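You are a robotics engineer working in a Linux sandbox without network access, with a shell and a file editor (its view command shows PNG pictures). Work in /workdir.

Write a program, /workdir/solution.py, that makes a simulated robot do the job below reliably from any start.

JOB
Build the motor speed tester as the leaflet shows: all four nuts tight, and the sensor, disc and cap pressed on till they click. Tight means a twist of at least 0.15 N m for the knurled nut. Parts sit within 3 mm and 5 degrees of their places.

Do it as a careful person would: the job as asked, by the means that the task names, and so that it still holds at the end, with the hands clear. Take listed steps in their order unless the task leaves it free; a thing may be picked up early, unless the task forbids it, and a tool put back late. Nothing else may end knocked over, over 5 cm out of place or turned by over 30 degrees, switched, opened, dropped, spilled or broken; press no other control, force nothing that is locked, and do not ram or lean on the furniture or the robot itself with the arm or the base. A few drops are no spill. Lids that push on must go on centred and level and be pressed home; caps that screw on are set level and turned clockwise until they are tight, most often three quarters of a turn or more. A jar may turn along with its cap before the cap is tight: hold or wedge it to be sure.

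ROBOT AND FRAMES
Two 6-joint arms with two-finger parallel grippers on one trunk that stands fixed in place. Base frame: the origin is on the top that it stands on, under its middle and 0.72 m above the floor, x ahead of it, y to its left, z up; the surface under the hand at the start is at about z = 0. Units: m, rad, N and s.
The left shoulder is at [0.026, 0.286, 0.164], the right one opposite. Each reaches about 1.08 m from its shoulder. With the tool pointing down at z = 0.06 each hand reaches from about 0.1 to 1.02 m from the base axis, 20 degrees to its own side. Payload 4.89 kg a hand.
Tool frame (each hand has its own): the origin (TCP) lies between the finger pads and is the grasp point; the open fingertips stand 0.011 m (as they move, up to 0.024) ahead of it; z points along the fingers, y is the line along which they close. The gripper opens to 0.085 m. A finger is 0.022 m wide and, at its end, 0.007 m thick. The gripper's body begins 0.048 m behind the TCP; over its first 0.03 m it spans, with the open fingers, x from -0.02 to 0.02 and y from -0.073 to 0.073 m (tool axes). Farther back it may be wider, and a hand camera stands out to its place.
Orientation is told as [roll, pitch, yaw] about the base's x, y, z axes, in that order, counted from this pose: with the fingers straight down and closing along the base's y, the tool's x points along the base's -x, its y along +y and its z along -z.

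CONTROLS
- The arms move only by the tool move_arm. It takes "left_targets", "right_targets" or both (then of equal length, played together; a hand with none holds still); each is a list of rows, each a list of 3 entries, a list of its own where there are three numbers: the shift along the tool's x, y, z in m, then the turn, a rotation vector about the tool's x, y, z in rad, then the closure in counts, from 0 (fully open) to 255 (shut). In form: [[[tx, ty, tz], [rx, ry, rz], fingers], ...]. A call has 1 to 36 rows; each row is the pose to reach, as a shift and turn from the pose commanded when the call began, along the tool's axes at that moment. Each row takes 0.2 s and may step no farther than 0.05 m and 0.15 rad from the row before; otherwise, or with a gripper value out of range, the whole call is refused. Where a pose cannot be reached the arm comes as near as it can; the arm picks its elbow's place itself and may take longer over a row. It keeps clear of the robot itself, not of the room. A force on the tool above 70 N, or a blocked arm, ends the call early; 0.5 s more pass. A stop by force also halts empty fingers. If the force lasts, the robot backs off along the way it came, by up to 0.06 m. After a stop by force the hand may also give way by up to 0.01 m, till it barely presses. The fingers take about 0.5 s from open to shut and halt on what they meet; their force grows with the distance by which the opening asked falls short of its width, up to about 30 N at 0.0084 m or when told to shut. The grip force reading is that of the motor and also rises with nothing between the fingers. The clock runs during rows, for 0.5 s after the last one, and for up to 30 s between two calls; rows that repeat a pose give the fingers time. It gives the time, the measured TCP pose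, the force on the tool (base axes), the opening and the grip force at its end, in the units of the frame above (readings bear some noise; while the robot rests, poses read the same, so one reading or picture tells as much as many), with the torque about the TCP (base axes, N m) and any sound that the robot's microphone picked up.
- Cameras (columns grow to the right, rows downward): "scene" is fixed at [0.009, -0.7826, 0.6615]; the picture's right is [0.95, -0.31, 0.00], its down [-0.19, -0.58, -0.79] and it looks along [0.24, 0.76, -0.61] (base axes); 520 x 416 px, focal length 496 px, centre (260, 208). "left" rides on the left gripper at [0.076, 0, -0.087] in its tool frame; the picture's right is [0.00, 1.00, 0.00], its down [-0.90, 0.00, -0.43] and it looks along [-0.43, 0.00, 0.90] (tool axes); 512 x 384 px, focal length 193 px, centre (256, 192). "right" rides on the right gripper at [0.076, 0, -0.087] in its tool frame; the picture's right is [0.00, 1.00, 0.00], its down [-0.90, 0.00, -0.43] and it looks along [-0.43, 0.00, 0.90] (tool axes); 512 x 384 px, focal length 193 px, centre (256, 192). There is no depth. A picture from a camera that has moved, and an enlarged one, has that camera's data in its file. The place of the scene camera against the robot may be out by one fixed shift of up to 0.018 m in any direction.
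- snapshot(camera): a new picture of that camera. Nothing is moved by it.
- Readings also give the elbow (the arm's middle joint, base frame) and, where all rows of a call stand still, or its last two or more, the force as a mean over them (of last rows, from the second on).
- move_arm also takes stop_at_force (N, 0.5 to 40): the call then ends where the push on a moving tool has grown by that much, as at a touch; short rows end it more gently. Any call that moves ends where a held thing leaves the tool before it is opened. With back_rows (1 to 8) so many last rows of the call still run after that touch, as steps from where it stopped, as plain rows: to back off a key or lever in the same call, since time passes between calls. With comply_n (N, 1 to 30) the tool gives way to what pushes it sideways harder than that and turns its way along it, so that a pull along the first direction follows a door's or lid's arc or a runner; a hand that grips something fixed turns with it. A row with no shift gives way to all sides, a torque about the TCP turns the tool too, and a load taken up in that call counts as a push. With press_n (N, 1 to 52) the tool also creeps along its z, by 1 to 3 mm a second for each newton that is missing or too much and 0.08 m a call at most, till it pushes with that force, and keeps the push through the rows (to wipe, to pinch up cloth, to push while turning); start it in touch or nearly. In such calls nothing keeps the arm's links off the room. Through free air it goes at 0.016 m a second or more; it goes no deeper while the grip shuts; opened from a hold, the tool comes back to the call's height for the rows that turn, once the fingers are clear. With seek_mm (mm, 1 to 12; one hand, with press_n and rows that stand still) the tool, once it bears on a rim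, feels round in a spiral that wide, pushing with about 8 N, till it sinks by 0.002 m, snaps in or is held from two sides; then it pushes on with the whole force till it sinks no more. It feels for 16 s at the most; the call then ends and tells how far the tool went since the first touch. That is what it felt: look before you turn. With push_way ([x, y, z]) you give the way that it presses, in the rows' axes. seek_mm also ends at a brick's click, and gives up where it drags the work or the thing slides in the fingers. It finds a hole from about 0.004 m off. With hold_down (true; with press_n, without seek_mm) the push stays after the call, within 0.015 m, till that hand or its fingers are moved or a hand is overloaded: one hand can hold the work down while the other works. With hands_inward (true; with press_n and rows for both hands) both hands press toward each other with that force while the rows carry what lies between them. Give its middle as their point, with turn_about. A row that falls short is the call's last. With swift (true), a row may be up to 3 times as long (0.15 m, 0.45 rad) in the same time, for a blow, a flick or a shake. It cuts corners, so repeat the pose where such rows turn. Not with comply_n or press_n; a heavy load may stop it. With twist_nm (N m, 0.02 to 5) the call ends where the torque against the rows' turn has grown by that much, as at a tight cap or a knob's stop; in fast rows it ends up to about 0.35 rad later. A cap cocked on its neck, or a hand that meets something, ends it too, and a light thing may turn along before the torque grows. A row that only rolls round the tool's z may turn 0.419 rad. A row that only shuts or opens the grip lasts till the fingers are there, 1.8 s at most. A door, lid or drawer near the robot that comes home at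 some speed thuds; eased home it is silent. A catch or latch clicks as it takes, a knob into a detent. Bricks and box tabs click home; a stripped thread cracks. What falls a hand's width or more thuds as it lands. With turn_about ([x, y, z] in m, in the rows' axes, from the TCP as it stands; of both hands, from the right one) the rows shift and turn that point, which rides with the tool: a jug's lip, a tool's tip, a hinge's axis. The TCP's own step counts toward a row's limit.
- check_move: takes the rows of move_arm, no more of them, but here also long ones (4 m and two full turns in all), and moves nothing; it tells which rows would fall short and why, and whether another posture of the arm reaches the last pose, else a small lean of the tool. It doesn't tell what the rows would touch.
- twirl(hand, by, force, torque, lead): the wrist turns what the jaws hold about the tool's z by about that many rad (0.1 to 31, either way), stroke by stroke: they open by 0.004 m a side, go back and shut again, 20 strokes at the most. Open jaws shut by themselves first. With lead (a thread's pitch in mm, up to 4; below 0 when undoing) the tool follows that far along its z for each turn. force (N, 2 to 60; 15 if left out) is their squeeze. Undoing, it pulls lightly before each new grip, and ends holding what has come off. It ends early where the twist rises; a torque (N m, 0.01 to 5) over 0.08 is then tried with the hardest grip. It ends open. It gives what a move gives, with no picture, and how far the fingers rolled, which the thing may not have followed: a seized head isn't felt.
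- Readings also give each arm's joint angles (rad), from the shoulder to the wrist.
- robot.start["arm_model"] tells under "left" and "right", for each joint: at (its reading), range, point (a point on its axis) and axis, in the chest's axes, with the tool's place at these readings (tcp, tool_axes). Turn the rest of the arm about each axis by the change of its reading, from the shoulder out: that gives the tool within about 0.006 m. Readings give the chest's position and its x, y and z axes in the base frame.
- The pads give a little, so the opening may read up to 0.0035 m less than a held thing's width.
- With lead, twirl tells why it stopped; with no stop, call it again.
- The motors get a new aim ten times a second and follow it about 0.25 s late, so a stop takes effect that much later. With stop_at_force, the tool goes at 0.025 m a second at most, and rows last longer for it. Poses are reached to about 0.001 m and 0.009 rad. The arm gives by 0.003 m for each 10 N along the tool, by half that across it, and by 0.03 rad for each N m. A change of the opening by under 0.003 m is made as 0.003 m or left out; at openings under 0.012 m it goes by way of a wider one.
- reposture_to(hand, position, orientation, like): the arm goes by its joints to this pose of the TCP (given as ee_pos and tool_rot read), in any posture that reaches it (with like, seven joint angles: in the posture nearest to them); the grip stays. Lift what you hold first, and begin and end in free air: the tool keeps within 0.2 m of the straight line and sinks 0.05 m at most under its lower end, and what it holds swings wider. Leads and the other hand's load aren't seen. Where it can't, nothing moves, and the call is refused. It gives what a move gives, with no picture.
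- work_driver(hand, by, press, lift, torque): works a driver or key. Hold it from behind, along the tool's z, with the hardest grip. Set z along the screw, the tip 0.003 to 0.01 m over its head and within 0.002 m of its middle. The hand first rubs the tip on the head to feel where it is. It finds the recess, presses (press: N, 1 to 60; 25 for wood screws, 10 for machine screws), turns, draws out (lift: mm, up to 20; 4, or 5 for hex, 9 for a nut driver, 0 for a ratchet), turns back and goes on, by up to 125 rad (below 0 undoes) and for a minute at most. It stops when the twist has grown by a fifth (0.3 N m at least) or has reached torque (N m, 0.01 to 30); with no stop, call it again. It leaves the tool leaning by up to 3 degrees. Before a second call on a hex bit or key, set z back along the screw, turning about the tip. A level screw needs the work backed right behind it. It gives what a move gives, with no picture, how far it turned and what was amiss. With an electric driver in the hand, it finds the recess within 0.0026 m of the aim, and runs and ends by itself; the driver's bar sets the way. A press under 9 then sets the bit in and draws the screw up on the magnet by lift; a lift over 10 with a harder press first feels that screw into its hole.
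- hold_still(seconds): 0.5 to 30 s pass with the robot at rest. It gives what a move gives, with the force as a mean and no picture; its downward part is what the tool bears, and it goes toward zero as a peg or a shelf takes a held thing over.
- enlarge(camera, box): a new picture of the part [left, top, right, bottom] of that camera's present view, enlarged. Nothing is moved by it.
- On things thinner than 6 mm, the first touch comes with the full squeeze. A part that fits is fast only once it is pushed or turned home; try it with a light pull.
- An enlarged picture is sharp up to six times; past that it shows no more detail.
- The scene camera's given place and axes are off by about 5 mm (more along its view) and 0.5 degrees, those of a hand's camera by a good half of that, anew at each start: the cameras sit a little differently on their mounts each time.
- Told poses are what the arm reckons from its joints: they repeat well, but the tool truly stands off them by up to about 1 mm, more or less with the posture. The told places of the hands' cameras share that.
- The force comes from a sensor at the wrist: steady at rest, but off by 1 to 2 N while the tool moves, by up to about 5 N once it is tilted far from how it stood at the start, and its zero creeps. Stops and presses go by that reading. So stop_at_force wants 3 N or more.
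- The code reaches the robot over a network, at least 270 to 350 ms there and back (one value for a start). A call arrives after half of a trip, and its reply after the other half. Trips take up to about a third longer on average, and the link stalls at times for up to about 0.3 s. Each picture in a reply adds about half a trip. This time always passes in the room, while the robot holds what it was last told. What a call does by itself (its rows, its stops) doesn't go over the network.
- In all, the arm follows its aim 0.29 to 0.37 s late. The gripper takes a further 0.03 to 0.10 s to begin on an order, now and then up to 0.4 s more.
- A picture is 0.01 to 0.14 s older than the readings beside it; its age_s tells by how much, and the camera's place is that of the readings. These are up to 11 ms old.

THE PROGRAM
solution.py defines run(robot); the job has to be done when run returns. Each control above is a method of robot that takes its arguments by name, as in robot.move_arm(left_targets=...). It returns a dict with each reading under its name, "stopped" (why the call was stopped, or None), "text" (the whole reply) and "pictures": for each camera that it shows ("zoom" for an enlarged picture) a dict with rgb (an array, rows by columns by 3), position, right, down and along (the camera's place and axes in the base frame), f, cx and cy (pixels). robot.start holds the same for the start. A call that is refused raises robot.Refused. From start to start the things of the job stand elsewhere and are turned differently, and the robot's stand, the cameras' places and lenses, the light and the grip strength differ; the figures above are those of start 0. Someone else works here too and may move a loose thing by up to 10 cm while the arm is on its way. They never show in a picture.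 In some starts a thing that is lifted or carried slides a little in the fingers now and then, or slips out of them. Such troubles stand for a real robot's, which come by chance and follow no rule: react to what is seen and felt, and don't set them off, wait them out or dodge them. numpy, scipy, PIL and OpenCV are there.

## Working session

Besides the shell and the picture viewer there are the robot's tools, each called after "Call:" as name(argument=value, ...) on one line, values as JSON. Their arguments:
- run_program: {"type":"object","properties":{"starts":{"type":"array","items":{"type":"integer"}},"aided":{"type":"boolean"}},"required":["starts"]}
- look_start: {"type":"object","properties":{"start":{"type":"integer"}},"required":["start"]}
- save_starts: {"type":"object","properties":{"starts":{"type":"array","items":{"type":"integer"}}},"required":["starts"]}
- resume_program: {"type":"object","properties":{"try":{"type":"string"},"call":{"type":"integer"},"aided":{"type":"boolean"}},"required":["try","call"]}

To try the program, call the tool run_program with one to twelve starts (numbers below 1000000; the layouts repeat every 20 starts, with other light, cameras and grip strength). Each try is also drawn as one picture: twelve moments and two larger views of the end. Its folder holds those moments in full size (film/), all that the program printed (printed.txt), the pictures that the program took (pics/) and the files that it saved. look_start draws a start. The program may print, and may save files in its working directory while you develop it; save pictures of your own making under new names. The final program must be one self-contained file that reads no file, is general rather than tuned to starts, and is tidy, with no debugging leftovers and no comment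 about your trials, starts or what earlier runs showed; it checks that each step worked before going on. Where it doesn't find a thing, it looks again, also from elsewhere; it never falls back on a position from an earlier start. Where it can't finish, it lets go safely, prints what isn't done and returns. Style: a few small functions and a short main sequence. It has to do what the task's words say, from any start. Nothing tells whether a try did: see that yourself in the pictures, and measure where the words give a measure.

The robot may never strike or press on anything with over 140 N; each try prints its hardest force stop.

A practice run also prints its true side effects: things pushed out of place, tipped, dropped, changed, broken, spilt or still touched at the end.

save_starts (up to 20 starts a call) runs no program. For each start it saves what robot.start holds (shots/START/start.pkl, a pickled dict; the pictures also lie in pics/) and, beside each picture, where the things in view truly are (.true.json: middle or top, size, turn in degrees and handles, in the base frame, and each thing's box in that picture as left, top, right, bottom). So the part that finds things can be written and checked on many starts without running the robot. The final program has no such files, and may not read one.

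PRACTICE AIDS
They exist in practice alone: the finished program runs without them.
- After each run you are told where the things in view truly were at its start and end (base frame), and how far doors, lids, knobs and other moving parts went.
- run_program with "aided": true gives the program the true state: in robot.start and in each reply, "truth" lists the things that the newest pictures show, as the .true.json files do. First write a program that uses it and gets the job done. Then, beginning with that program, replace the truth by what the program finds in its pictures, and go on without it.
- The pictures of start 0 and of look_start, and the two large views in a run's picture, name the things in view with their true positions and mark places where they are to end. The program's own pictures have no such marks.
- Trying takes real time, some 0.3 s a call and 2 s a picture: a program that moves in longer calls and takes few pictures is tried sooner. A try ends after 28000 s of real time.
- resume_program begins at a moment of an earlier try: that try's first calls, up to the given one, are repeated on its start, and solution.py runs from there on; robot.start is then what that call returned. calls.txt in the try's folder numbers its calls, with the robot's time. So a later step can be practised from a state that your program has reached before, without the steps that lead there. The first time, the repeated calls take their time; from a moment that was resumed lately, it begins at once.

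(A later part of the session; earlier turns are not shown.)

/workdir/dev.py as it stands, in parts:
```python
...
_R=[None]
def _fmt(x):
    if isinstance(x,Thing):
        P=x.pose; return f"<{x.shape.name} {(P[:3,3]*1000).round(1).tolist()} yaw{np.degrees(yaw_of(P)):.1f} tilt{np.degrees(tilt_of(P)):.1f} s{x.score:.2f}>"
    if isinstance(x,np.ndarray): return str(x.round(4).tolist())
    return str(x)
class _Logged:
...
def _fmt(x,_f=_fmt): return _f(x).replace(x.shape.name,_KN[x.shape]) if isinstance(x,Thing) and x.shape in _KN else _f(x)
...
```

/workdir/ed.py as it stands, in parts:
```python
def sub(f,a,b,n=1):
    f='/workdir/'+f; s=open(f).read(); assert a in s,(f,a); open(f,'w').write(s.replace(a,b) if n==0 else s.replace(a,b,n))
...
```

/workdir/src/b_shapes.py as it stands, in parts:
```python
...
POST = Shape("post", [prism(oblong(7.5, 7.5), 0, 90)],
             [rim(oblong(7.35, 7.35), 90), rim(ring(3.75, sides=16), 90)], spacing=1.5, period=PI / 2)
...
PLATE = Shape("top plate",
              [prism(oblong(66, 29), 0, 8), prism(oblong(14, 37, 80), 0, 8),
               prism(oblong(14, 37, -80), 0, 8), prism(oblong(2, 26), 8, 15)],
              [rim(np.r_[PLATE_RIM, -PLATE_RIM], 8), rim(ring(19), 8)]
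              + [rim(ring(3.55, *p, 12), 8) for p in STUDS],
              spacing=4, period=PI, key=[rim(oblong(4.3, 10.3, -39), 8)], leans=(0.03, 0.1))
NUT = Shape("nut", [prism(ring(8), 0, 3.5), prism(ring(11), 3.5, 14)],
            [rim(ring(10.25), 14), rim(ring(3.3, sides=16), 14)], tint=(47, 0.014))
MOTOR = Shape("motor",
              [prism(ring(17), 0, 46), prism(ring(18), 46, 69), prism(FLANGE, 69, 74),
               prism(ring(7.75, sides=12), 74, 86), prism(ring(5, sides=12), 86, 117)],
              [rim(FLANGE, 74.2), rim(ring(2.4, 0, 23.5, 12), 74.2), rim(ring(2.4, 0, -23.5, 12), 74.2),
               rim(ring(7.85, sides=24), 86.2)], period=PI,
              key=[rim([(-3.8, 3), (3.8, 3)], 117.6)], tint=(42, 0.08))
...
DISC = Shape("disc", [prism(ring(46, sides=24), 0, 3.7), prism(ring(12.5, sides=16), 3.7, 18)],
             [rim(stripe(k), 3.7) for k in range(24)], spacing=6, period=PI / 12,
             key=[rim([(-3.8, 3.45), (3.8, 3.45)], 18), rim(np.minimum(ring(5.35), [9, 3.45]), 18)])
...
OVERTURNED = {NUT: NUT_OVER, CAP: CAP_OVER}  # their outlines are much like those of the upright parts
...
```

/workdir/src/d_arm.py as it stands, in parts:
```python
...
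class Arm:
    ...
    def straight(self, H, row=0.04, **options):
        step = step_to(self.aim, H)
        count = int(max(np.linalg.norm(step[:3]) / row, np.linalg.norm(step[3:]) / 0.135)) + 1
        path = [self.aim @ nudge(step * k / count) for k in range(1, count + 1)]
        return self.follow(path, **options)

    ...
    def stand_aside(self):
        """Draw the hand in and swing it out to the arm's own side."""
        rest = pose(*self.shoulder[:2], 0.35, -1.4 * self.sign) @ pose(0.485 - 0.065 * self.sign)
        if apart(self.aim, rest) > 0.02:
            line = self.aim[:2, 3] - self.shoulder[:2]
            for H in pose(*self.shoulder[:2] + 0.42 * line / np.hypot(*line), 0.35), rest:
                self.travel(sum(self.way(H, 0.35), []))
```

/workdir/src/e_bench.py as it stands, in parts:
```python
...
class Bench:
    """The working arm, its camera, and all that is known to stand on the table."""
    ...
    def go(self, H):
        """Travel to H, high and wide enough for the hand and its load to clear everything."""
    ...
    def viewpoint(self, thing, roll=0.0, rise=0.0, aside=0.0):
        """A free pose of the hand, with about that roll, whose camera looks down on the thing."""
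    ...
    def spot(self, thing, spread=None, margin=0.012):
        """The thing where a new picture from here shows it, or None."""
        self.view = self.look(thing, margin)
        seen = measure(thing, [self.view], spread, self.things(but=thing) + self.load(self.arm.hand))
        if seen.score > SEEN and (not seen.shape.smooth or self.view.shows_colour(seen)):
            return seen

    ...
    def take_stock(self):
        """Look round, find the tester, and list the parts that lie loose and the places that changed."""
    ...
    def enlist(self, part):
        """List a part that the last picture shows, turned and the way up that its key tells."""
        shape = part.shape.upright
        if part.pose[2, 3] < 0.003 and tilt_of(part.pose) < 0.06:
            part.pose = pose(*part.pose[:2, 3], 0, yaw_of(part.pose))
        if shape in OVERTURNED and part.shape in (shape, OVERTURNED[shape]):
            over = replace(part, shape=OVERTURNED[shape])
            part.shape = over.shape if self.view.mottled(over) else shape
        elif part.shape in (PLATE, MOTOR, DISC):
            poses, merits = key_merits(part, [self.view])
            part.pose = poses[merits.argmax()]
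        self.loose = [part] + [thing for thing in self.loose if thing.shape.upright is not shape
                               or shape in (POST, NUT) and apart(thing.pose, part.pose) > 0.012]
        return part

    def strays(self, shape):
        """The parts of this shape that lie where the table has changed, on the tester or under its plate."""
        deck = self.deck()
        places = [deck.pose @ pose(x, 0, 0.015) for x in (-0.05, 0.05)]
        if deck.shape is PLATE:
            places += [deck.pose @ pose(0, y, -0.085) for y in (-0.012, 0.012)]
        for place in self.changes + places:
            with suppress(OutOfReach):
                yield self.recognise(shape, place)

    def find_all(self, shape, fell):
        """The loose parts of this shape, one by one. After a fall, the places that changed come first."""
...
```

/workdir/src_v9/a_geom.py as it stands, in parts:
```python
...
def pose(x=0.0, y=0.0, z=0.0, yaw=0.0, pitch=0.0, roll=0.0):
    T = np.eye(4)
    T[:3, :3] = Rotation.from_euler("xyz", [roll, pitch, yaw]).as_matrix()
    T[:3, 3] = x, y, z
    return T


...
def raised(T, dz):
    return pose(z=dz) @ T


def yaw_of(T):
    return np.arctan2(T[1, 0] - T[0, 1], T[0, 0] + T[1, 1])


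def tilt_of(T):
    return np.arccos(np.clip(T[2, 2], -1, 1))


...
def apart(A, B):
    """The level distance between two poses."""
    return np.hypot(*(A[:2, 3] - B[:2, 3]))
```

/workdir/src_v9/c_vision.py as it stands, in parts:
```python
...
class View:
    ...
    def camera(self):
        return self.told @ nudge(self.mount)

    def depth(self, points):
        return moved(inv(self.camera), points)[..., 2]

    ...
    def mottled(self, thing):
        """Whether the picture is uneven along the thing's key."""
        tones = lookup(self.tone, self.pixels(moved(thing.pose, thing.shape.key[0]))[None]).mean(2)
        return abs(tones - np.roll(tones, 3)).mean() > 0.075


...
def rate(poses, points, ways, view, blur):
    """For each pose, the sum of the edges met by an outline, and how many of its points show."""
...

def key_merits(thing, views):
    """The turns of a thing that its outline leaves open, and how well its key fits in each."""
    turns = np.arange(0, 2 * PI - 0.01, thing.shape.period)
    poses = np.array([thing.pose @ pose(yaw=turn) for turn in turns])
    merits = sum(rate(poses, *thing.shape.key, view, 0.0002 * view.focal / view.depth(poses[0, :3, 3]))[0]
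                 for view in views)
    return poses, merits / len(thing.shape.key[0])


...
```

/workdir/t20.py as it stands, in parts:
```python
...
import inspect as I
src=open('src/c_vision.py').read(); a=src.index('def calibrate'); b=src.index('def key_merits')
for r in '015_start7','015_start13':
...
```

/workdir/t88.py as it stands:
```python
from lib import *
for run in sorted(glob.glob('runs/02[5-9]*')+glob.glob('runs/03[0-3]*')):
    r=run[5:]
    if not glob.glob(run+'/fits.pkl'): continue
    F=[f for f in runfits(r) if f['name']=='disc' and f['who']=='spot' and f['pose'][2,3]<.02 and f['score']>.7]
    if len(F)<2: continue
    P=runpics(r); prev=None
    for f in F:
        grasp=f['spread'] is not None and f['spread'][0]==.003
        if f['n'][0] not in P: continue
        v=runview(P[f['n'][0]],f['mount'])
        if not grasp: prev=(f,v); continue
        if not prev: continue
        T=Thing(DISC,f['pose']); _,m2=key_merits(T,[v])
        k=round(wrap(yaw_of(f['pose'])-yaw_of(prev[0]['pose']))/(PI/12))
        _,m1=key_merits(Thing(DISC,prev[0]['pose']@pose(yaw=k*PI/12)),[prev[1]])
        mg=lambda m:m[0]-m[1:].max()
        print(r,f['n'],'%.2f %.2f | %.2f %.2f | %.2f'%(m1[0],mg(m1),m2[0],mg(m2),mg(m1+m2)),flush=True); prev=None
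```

```bash
cd /workdir && cat dev.py && cat lib.py && cat t89.py && ls *.py | tr '\n' ' ' && ls runs | tail -12 && grep -n "DISC" src/b_shapes.py
```

```text
# ---------------------------------------------------------------- development only
import resource as _res, pickle as _pk, time as _time, traceback as _tb, sys as _sys
_R=[None]
def _fmt(x):
    if isinstance(x,Thing):
        P=x.pose; return f"<{x.shape.name} {(P[:3,3]*1000).round(1).tolist()} yaw{np.degrees(yaw_of(P)):.1f} tilt{np.degrees(tilt_of(P)):.1f} s{x.score:.2f}>"
    if isinstance(x,np.ndarray): return str(x.round(4).tolist())
    return str(x)
class _Logged:
    def __init__(s, robot):
        s._r=robot; s.start=robot.start; s.Refused=robot.Refused; s._n=0; s._f=open('log.txt','w'); s.truth=robot.start.get('truth'); s.last=None
    def note(s,*a):
        print('##',*map(_fmt,a),file=s._f,flush=True)
    def __getattr__(s,name):
        fn=getattr(s._r,name)
        def call(**kw):
            s._n+=1
            short={k:(f'{len(v)} rows last {np.round(v[-1][0],4).tolist()} {np.round(v[-1][1],3).tolist()} {v[-1][2]}' if k.endswith('targets') else v) for k,v in kw.items()}
            st=[f.name for f in _tb.extract_stack()[:-1] if f.name not in('w','run','call','follow','<module>','<listcomp>') and 'solution' in f.filename]
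            print(f'[{s._n}] {name} {short} <{"/".join(st[-3:])}> cpu={_time.process_time():.0f} rss={_res.getrusage(0).ru_maxrss//1024}',file=s._f)
            try: r=fn(**kw)
            except Exception as e:
                print('   EXC',e,file=s._f,flush=True); raise
            side=next((k[:-8] for k in kw if k.endswith('_targets')),kw.get('hand'))
            skip=('joint angles','elbow','chest')+(('left_' if side=='right' else 'right_',) if side else ())
            if name not in('snapshot','enlarge'): print('    '+' | '.join(l for l in r['text'].split('\n') if l and not any(k in l for k in skip)).replace(f'{side}_',''),file=s._f,flush=True)
            for k,p in r.get('pictures',{}).items():
                q={a:b for a,b in p.items()}; q['rgb']=cv2.imencode('.jpg',p['rgb'][...,::-1],[1,97])[1]; q['n']=s._n; q['kind']=k; q['truth']=r.get('truth'); q['hand']=s.last
                with open('pics.pkl','ab') as f: _pk.dump(q,f)
            if 'left_ee_pos' in r: s.last={k:v for k,v in r.items() if k.startswith(('left_','right_'))}
            if r.get('truth'): s.truth=r['truth']
            return r
        return call
_vinit=View.__init__
def _vi(s,picture,mount,cover=()):
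    _vinit(s,picture,mount,cover); s.n=_R[0]._n if _R[0] else 0
View.__init__=_vi
_measure=measure
def measure(thing,views,spread=None,others=()):
    r=_measure(thing,views,spread,others)
    if _QUIET is not None: _QUIET.append(r)
    elif thing.shape is not LEAFLET:
        d=step_to(thing.pose@thing.pivot,r.pose@thing.pivot)
        _R[0].note('M',_sys._getframe(2 if _sys._getframe(1).f_code.co_name=='spot' else 1).f_code.co_name,[v.n for v in views],r,'d',(d[:3]*1000).round(1),np.degrees(d[3:]).round(1))
        with open('fits.pkl','ab') as f: _pk.dump(dict(who=_sys._getframe(1).f_code.co_name,n=[v.n for v in views],name=_KN.get(thing.shape,thing.shape.name),before=thing.pose,pose=r.pose,pivot=thing.pivot,score=r.score,mount=views[0].mount.copy(),spread=spread,others=[(o.shape.name,o.pose) for o in others]),f)
    return r
_cal=calibrate
def calibrate(thing,views):
    _cal(thing,views); _R[0].note('CAL',thing,(views[0].mount*1000).round(1))
_km=key_merits
def key_merits(thing,views):
    r=_km(thing,views); _R[0].note('KEY',thing.shape.name,np.sort(r[1])[::-1][:3].round(2)); return r
def _finit(s,*a):
    Exception.__init__(s,*a); _R[0].note('FAILED',*a)
Failed.__init__=_finit
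class _P(_pk.Pickler):
    def persistent_id(s,o):
        if isinstance(o,Shape) and o.name!='hand': return ('shape',next(k for k,v in globals().items() if v is o))
        if isinstance(o,_Logged): return ('robot',)
        if isinstance(o,(Bench,Arm,Thing,View)) and False: return None
        if isinstance(o,type) and o.__module__==__name__: return ('cls',o.__name__)
        if isinstance(o,Survey):
            e,seen=o.edges(0.0); return ('survey',o.grid[0,0],o.grid.shape,np.packbits(seen&(np.linalg.norm(cv2.blur(e,(2,2)),axis=2)<.4)))
class _U(_pk.Unpickler):
    def persistent_load(s,p):
        if p[0]=='shape': return globals()[p[1]]
        if p[0]=='cls': return globals()[p[1]]
        if p[0]=='survey':
            o=Survey([],0); n,m,_=p[2]; o.grid=p[1]+CELL*np.dstack(np.meshgrid(np.arange(m),np.arange(n))); o.layers[0.0]=np.zeros((n,m,2),np.float32),np.unpackbits(p[3])[:n*m].reshape(n,m)>0; return o
        return _R[0] if p[0]=='robot' else None
def _state(bench):
    import copy
    b=copy.copy(bench); b.view=None; b.marks=np.float16(b.marks).round(1); b.arm=copy.copy(b.arm); b.idle=copy.copy(b.idle); b.arm.reply=b.idle.reply=None
    b.lens=copy.copy(b.lens); b.lens.colour=b.lens.tone=b.lens.field=None; b.lens.clear=np.uint8(b.lens.clear)
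    import io,zlib
    h=io.BytesIO(); _P(h).dump(b); open(f'state_{_R[0]._n}.z','wb').write(zlib.compress(h.getvalue()))
_fit=fit
def fit(bench,step,again):
    _R[0].note('STEP',len(bench.tester),step.shape.name,'after call',_R[0]._n,'t',bench.arm.reply['time']); _state(bench)
    if _STOP and len(bench.tester)>=_STOP: raise _Stop
    return _fit(bench,step,again)
class _Stop(Exception): pass
_STOP=None
_ts=Bench.take_stock
def _ts2(s):
    _ts(s); _R[0].note('STOCK',*[f'{t.shape.name[:5]}({t.pose[0,3]*1000:.0f},{t.pose[1,3]*1000:.0f}){t.score:.2f}' for t in s.loose if t.shape is not POST])
Bench.take_stock=_ts2
_RESUME=None
_Bench=Bench
_binit=Bench.__init__
def _bi(s,robot):
    if _RESUME is None: return _binit(s,robot)
    import io,zlib,base64
    b=_U(io.BytesIO(zlib.decompress(base64.b64decode(_RESUME[1])))).load(); robot._n=_RESUME[0]
    b.arm.reply=b.idle.reply=robot.start; robot.last={k:v for k,v in robot.start.items() if k.startswith(('left_','right_'))}
    s.__dict__.update(b.__dict__); s.__dict__.setdefault('rounds',1); s.__dict__.setdefault('tried',[]); STEPS[:]=STEPS[len(s.tester)-1:]
    s.survey.candidates=lambda *a:[]
Bench.__init__=_bi
_run=run
def run(robot):
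    _R[0]=_Logged(robot)
    with suppress(_Stop): _run(_R[0])
_KN={v:k for k,v in list(globals().items()) if isinstance(v,Fallen)}
def _fmt(x,_f=_fmt): return _f(x).replace(x.shape.name,_KN[x.shape]) if isinstance(x,Thing) and x.shape in _KN else _f(x)
_rec=Bench.recognise
def _rec2(s,shape,place):
    global _QUIET
    _QUIET=[]
    try: r=_rec(s,shape,place)
    finally: q,_QUIET=_QUIET,None
    _R[0].note('RECOG',_R[0]._n,shape.name,(place[:2,3]*1000).round(),r,[(_KN.get(t.shape,'UP'),round(float(t.score),2)) for t in sorted(q,key=lambda t:-t.score)[:3]]); return r
Bench.recognise=_rec2
_QUIET=None
_pd=put_down
def put_down(bench,keep_free=()):
    r=_pd(bench,keep_free); _R[0].note('PUT',r); return r
import glob
for _f in sorted(glob.glob('/workdir/src/[a-y]_*.py')): exec(compile(open(_f).read(),_f,'exec'))
from dat import load
import pickle,time,sys
np.set_printoptions(precision=4,suppress=True,linewidth=170)
def hand_of(pic):
    C=np.eye(4); C[:3]=np.transpose([pic[k] for k in("right","down","along","position")])
    M=np.eye(4); a=np.arctan2(.43,.9); M[:3]=np.array([[0,1,0],[np.cos(a),0,np.sin(a)],[np.sin(a),0,-np.cos(a)],[-.076,0,.087]]).T
    return C@inv(M)
def mkview(pic,mount=None,w=85): return View(pic,np.zeros(6) if mount is None else mount,[Thing(gripper(w),hand_of(pic))])
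NAMES={'steel base':BASE,'top plate':PLATE,'square post':POST,'test motor':MOTOR,'speed sensor':SENSOR,'striped disc':DISC,'shaft cap':CAP,'knurled nut':NUT}
def show(view,things,scale=1):
    im=np.uint8(view.colour[...,::-1]).copy(); im[view.clear<.5]=im[view.clear<.5]//2+np.uint8([60,0,0])
    im=cv2.resize(im,None,fx=scale,fy=scale)
    for t in things:
        vis=view.visible(t)
        for (u,v),s in zip(view.pixels(moved(t.pose,t.shape.edges)),vis):
            if s: cv2.circle(im,(int(u*scale*8-4),int(v*scale*8-4)),8,(0,0,255),-1,cv2.LINE_AA,3)
    return im
def tile(ims,n,name='pics/g.png'):
    H=max(i.shape[0] for i in ims);W=max(i.shape[1] for i in ims); ims=[np.pad(i,((0,H-i.shape[0]),(0,W-i.shape[1]),(0,0))) for i in ims]
    while len(ims)%n: ims.append(ims[0]*0)
    cv2.imwrite(name,np.vstack([np.hstack(ims[i:i+n]) for i in range(0,len(ims),n)]))
class FakeRobot:
    def __init__(s,n): s.start=pickle.load(open(f'/workdir/shots/{n%20}/start.pkl','rb'))
def armview(pic,mount,arm,w=85):
    H=hand_of(pic); v=View(pic,mount); v.mask([Thing(gripper(w),H)]+(arm.body(H) if arm.posture(H) else [])); return v
SH={(k if isinstance(s,Fallen) else s.name):s for k,s in list(globals().items()) if isinstance(s,Shape)}
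def unpickle(f):
    out=[]
    try:
        with open(f,'rb') as h:
            while True: out.append(pickle.load(h))
    except (EOFError,FileNotFoundError): return out
def rundir(r): return sorted(glob.glob(f'/workdir/runs/*{r}') or glob.glob(f'/workdir/runs/*_start{r}'))[-1]
def runpics(r):
    P={}
    for q in unpickle(rundir(r)+'/pics.pkl'): P[q['n']]=q
    return P
def runfits(r): return unpickle(rundir(r)+'/fits.pkl')
def decode(q): return dict(q,rgb=cv2.imdecode(q['rgb'],1)[...,::-1].copy())
def handof(q):
    h=q['hand']; side=min(('left','right'),key=lambda s:np.linalg.norm(np.subtract(h[s+'_ee_pos'],q['position'])))
    return pose(*h[side+'_ee_pos'],*h[side+'_tool_rot'][::-1]),h[side+'_opening']
def runview(q,mount):
    H,w=handof(q); return View(decode(q),mount,[Thing(gripper(max(0,round(w*1000)-2)),H)])
from lib import *
import t86
def crop(v,T,draw=True):
    g=np.dstack(np.meshgrid(np.linspace(-.009,.009,240),np.linspace(.009,-.009,240)))
    pts=moved(T,np.dstack([g,np.full(g.shape[:2],.018)]))
    im=lookup(v.colour,v.pixels(pts),cv2.INTER_CUBIC)[...,::-1]; lo,hi=im.min(),np.percentile(im,90)
    im=np.uint8(np.clip((im-lo)/(hi-lo+1)*200,0,255)).copy()
    for p in DISC.key[0][::4]: cv2.circle(im,(int((p[0]+.009)/.018*239),int((.009-p[1])/.018*239)),1,(0,0,255),-1)
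    cv2.putText(im,'%d-%d'%(lo,hi),(3,14),0,.45,(0,255,255),1)
    return im
if __name__=='__main__':
  ims=[]
  for r,n in ('027_start152',57),('027_start149',688),('028_start166',362),('032_start232',72),('030_start189',345),('033_start249',377),('028_start170',496),('033_start244',353),('030_start191',413):
    P=runpics(r); F={f['n'][0]:f for f in runfits(r) if f['name']=='disc' and f['who']=='spot'}
    g=F[n]; i=F[max(k for k in F if k<n)]; k=round(wrap(yaw_of(g['pose'])-yaw_of(i['pose']))/(PI/12))
    ims+= [crop(runview(P[i['n'][0]],i['mount']),i['pose']@pose(yaw=k*PI/12)),crop(runview(P[n],g['mount']),g['pose'])]
  tile(ims,6)
ba.py dat.py dev.py e1.py e2.py ed.py final_034.py fl.py grid.py lean.py lg.py lib.py lib0.py main.py map.py metro.py mont.py ng.py ortho0.py see.py see2.py side.py solution.py t1.py t10.py t11.py t12.py t13.py t14.py t15.py t16.py t2.py t20.py t21.py t22.py t23.py t24.py t25.py t26.py t27.py t28.py t29.py t3.py t30.py t31.py t32.py t33.py t34.py t35.py t36.py t37.py t4.py t40.py t41.py t42.py t43.py t44.py t45.py t46.py t47.py t48.py t5.py t50.py t51.py t52.py t53.py t54.py t55.py t56.py t57.py t58.py t59.py t6.py t60.py t61.py t62.py t63.py t64.py t65.py t66.py t67.py t68.py t69.py t7.py t70.py t71.py t72.py t73.py t74.py t75.py t76.py t77.py t78.py t79.py t8.py t80.py t81.py t82.py t83.py t84.py t85.py t86.py t87.py t88.py t89.py t9.py tab.py tab2.py unused.py x_att.py x_drag.py x_drop.py x_fall.py x_fall2.py x_reach.py x_servo.py x_trunk.py x_under.py 033_start257
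033_start258
034_start260
034_start261
034_start262
034_start263
034_start264
034_start265
034_start266
034_start267
034_start268
034_start269
169:DISC = Shape("disc", [prism(ring(46, sides=24), 0, 3.7), prism(ring(12.5, sides=16), 3.7, 18)],
```

```bash
cd /workdir && timeout 550 python3 t88.py
```

```text
027_start146 [1034] 0.88 0.19 | 0.88 0.14 | 0.32
027_start146 [1048] 0.88 0.15 | 0.88 0.17 | 0.34
027_start149 [688] 0.54 0.03 | 0.48 -0.05 | -0.02
027_start149 [702] 0.89 0.16 | 0.83 0.15 | 0.33
027_start152 [57] 0.59 0.01 | 0.67 0.12 | 0.14
027_start152 [104] 0.61 0.15 | 0.79 0.11 | 0.26
027_start152 [571] 0.66 0.12 | 0.79 0.08 | 0.20
027_start152 [585] 0.76 0.12 | 0.88 0.15 | 0.28
027_start153 [1136] 0.90 0.14 | 0.80 0.15 | 0.31
027_start154 [760] 0.87 0.18 | 0.87 0.16 | 0.34
028_start160 [365] 0.86 0.12 | 0.83 0.16 | 0.28
028_start161 [345] 0.88 0.18 | 0.82 0.18 | 0.36
028_start165 [400] 0.88 0.12 | 0.80 0.11 | 0.28
028_start166 [348] 0.87 0.21 | 0.89 0.13 | 0.33
028_start166 [362] 0.52 0.03 | 0.70 0.12 | 0.15
028_start170 [496] 0.73 0.06 | 0.78 0.18 | 0.29
028_start174 [334] 0.88 0.16 | 0.87 0.16 | 0.32
028_start177 [284] 0.91 0.13 | 0.84 0.17 | 0.34
028_start177 [298] 0.87 0.13 | 0.85 0.16 | 0.30
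028_start179 [316] 0.89 0.18 | 0.81 0.17 | 0.35
030_start183 [386] 0.85 0.15 | 0.87 0.14 | 0.32
030_start187 [292] 0.87 0.21 | 0.85 0.16 | 0.39
030_start188 [299] 0.83 0.10 | 0.86 0.13 | 0.23
030_start188 [313] 0.68 0.09 | 0.77 0.15 | 0.32
030_start189 [345] 0.55 0.04 | 0.42 -0.23 | -0.19
030_start189 [359] 0.84 0.15 | 0.81 0.17 | 0.35
030_start191 [413] 0.85 0.09 | 0.85 0.10 | 0.19
030_start193 [292] 0.90 0.12 | 0.77 0.08 | 0.21
030_start196 [364] 0.80 0.12 | 0.82 0.13 | 0.29
030_start198 [282] 0.90 0.13 | 0.90 0.17 | 0.33
030_start198 [325] 0.64 0.07 | 0.87 0.19 | 0.26
032_start221 [383] 0.89 0.19 | 0.82 0.19 | 0.38
032_start222 [284] 0.89 0.10 | 0.84 0.21 | 0.31
032_start222 [298] 0.70 0.09 | 0.77 0.18 | 0.28
032_start225 [346] 0.87 0.14 | 0.86 0.16 | 0.31
032_start226 [346] 0.91 0.15 | 0.90 0.14 | 0.29
032_start226 [360] 0.67 0.14 | 0.83 0.23 | 0.40
032_start230 [353] 0.84 0.12 | 0.79 0.16 | 0.28
032_start232 [72] 0.46 0.03 | 0.81 0.20 | 0.26
032_start232 [407] 0.75 0.14 | 0.78 0.12 | 0.26
032_start234 [368] 0.86 0.16 | 0.87 0.14 | 0.31
032_start235 [320] 0.87 0.16 | 0.89 0.17 | 0.33
032_start236 [317] 0.85 0.11 | 0.80 0.15 | 0.26
032_start239 [456] 0.87 0.21 | 0.67 0.05 | 0.26
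033_start240 [317] 0.79 0.11 | 0.81 0.20 | 0.32
033_start243 [409] 0.87 0.15 | 0.83 0.18 | 0.34
033_start244 [353] 0.81 0.10 | 0.84 0.17 | 0.31
033_start244 [367] 0.79 0.10 | 0.78 0.13 | 0.23
033_start247 [562] 0.81 0.16 | 0.81 0.20 | 0.39
033_start248 [299] 0.90 0.18 | 0.82 0.11 | 0.29
033_start248 [343] 0.89 0.14 | 0.86 0.11 | 0.25
033_start248 [357] 0.91 0.11 | 0.88 0.17 | 0.33
033_start249 [377] 0.56 0.04 | 0.34 -0.22 | -0.18
033_start249 [391] 0.66 0.18 | 0.73 0.21 | 0.39
033_start251 [290] 0.85 0.12 | 0.81 0.08 | 0.21
033_start253 [385] 0.81 0.12 | 0.85 0.17 | 0.29
033_start257 [287] 0.85 0.15 | 0.79 0.15 | 0.30
033_start257 [301] 0.84 0.10 | 0.83 0.14 | 0.25
033_start258 [282] 0.91 0.15 | 0.90 0.18 | 0.33
033_start258 [296] 0.65 0.11 | 0.71 0.14 | 0.33
```

```bash
cd /workdir && cp -r src src_v10 && python3 - <<'E'
from ed import sub
f='src/e_bench.py'
sub(f,'''        if part.pose[2, 3] < 0.003 and tilt_of(part.pose) < 0.06:
            part.pose = pose(*part.pose[:2, 3], 0, yaw_of(part.pose))
        if shape in OVERTURNED and part.shape in (shape, OVERTURNED[shape]):
            over = replace(part, shape=OVERTURNED[shape])
            part.shape = over.shape if self.view.mottled(over) else shape
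        elif part.shape in (PLATE, MOTOR, DISC):
            poses, merits = key_merits(part, [self.view])
            part.pose = poses[merits.argmax()]
        self.loose = [part] + [thing for thing in self.loose if thing.shape.upright is not shape
                               or shape in (POST, NUT) and apart(thing.pose, part.pose) > 0.012]
        return part
''','''        if part.pose[2, 3] < 0.003 and tilt_of(part.pose) < 0.06:
            part.pose = pose(*part.pose[:2, 3], 0, yaw_of(part.pose))
        self.loose = [part] + [thing for thing in self.loose if thing.shape.upright is not shape
                               or shape in (POST, NUT) and apart(thing.pose, part.pose) > 0.012]
        if shape in OVERTURNED and part.shape in (shape, OVERTURNED[shape]):
            over = replace(part, shape=OVERTURNED[shape])
            part.shape = over.shape if self.view.mottled(over) else shape
        elif part.shape in (PLATE, MOTOR, DISC):
            self.read_key(part)
        return part

    def read_key(self, part):
        """Turn a part as its key tells. Where the last picture leaves doubt, closer ones decide."""
        poses, merits = key_merits(part, self.view)
        for aside in 0.07, -0.07:
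            if np.diff(np.sort(merits))[-1] < 0.1:
                with suppress(OutOfReach):
                    self.go(self.viewpoint(part, rise=-0.08, aside=aside))
                    if seen := self.spot(part, (0.003, 0.003, 0, 0, 0, 0.03), 0.03):
                        merits += key_merits(seen, self.view)[1]
        part.pose = poses[merits.argmax()]
''')
f='src/c_vision.py'
sub(f,'''def key_merits(thing, views):''','''def key_merits(thing, view):''')
sub(f,'''    merits = sum(rate(poses, *thing.shape.key, view, 0.0002 * view.focal / view.depth(poses[0, :3, 3]))[0]
                 for view in views)
''','''    merits, _ = rate(poses, *thing.shape.key, view, 0.0002 * view.focal / view.depth(poses[0, :3, 3]))
''')
E
cat > x_key.py <<'E'

def run(robot):
    _R[0]=R=_Logged(robot)
    b=Bench(R); b.idle.stand_aside(); b.take_stock()
    rk=Bench.read_key
    def rk2(s,part):
        def top(m): 
            o=np.argsort(-m)[:3]; return [(int(k),round(float(m[k]),2)) for k in o]
        poses,m=key_merits(part,s.view); print('first',R._n,np.degrees(yaw_of(part.pose)).round(1),part.pose[:3,3].round(4),top(m))
        v0=s.view
        for rise,aside in (-0.08,0.07),(-0.08,-0.07),(-0.1,0.0),(-0.1,0.05),(-0.1,-0.05):
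            try:
                s.go(s.viewpoint(part,rise=rise,aside=aside))
                seen=s.spot(part,(0.003,0.003,0,0,0,0.03),0.03)
                print(' ',rise,aside,R._n,s.view.camera[:3,3].round(3),seen and (round(seen.score,2),top(key_merits(seen,s.view)[1])))
            except Failed as e: print(' ',rise,aside,e)
        s.view=v0; rk(s,part); print('chosen',np.degrees(yaw_of(part.pose)).round(1))
    Bench.read_key=rk2
    print(_fmt(next(b.find_all(DISC,False),None)))
    b.arm.straight(raised(b.arm.aim,0.1))
E
EXTRA=x_key.py ./build.sh && echo ok
```

```text
ok
```

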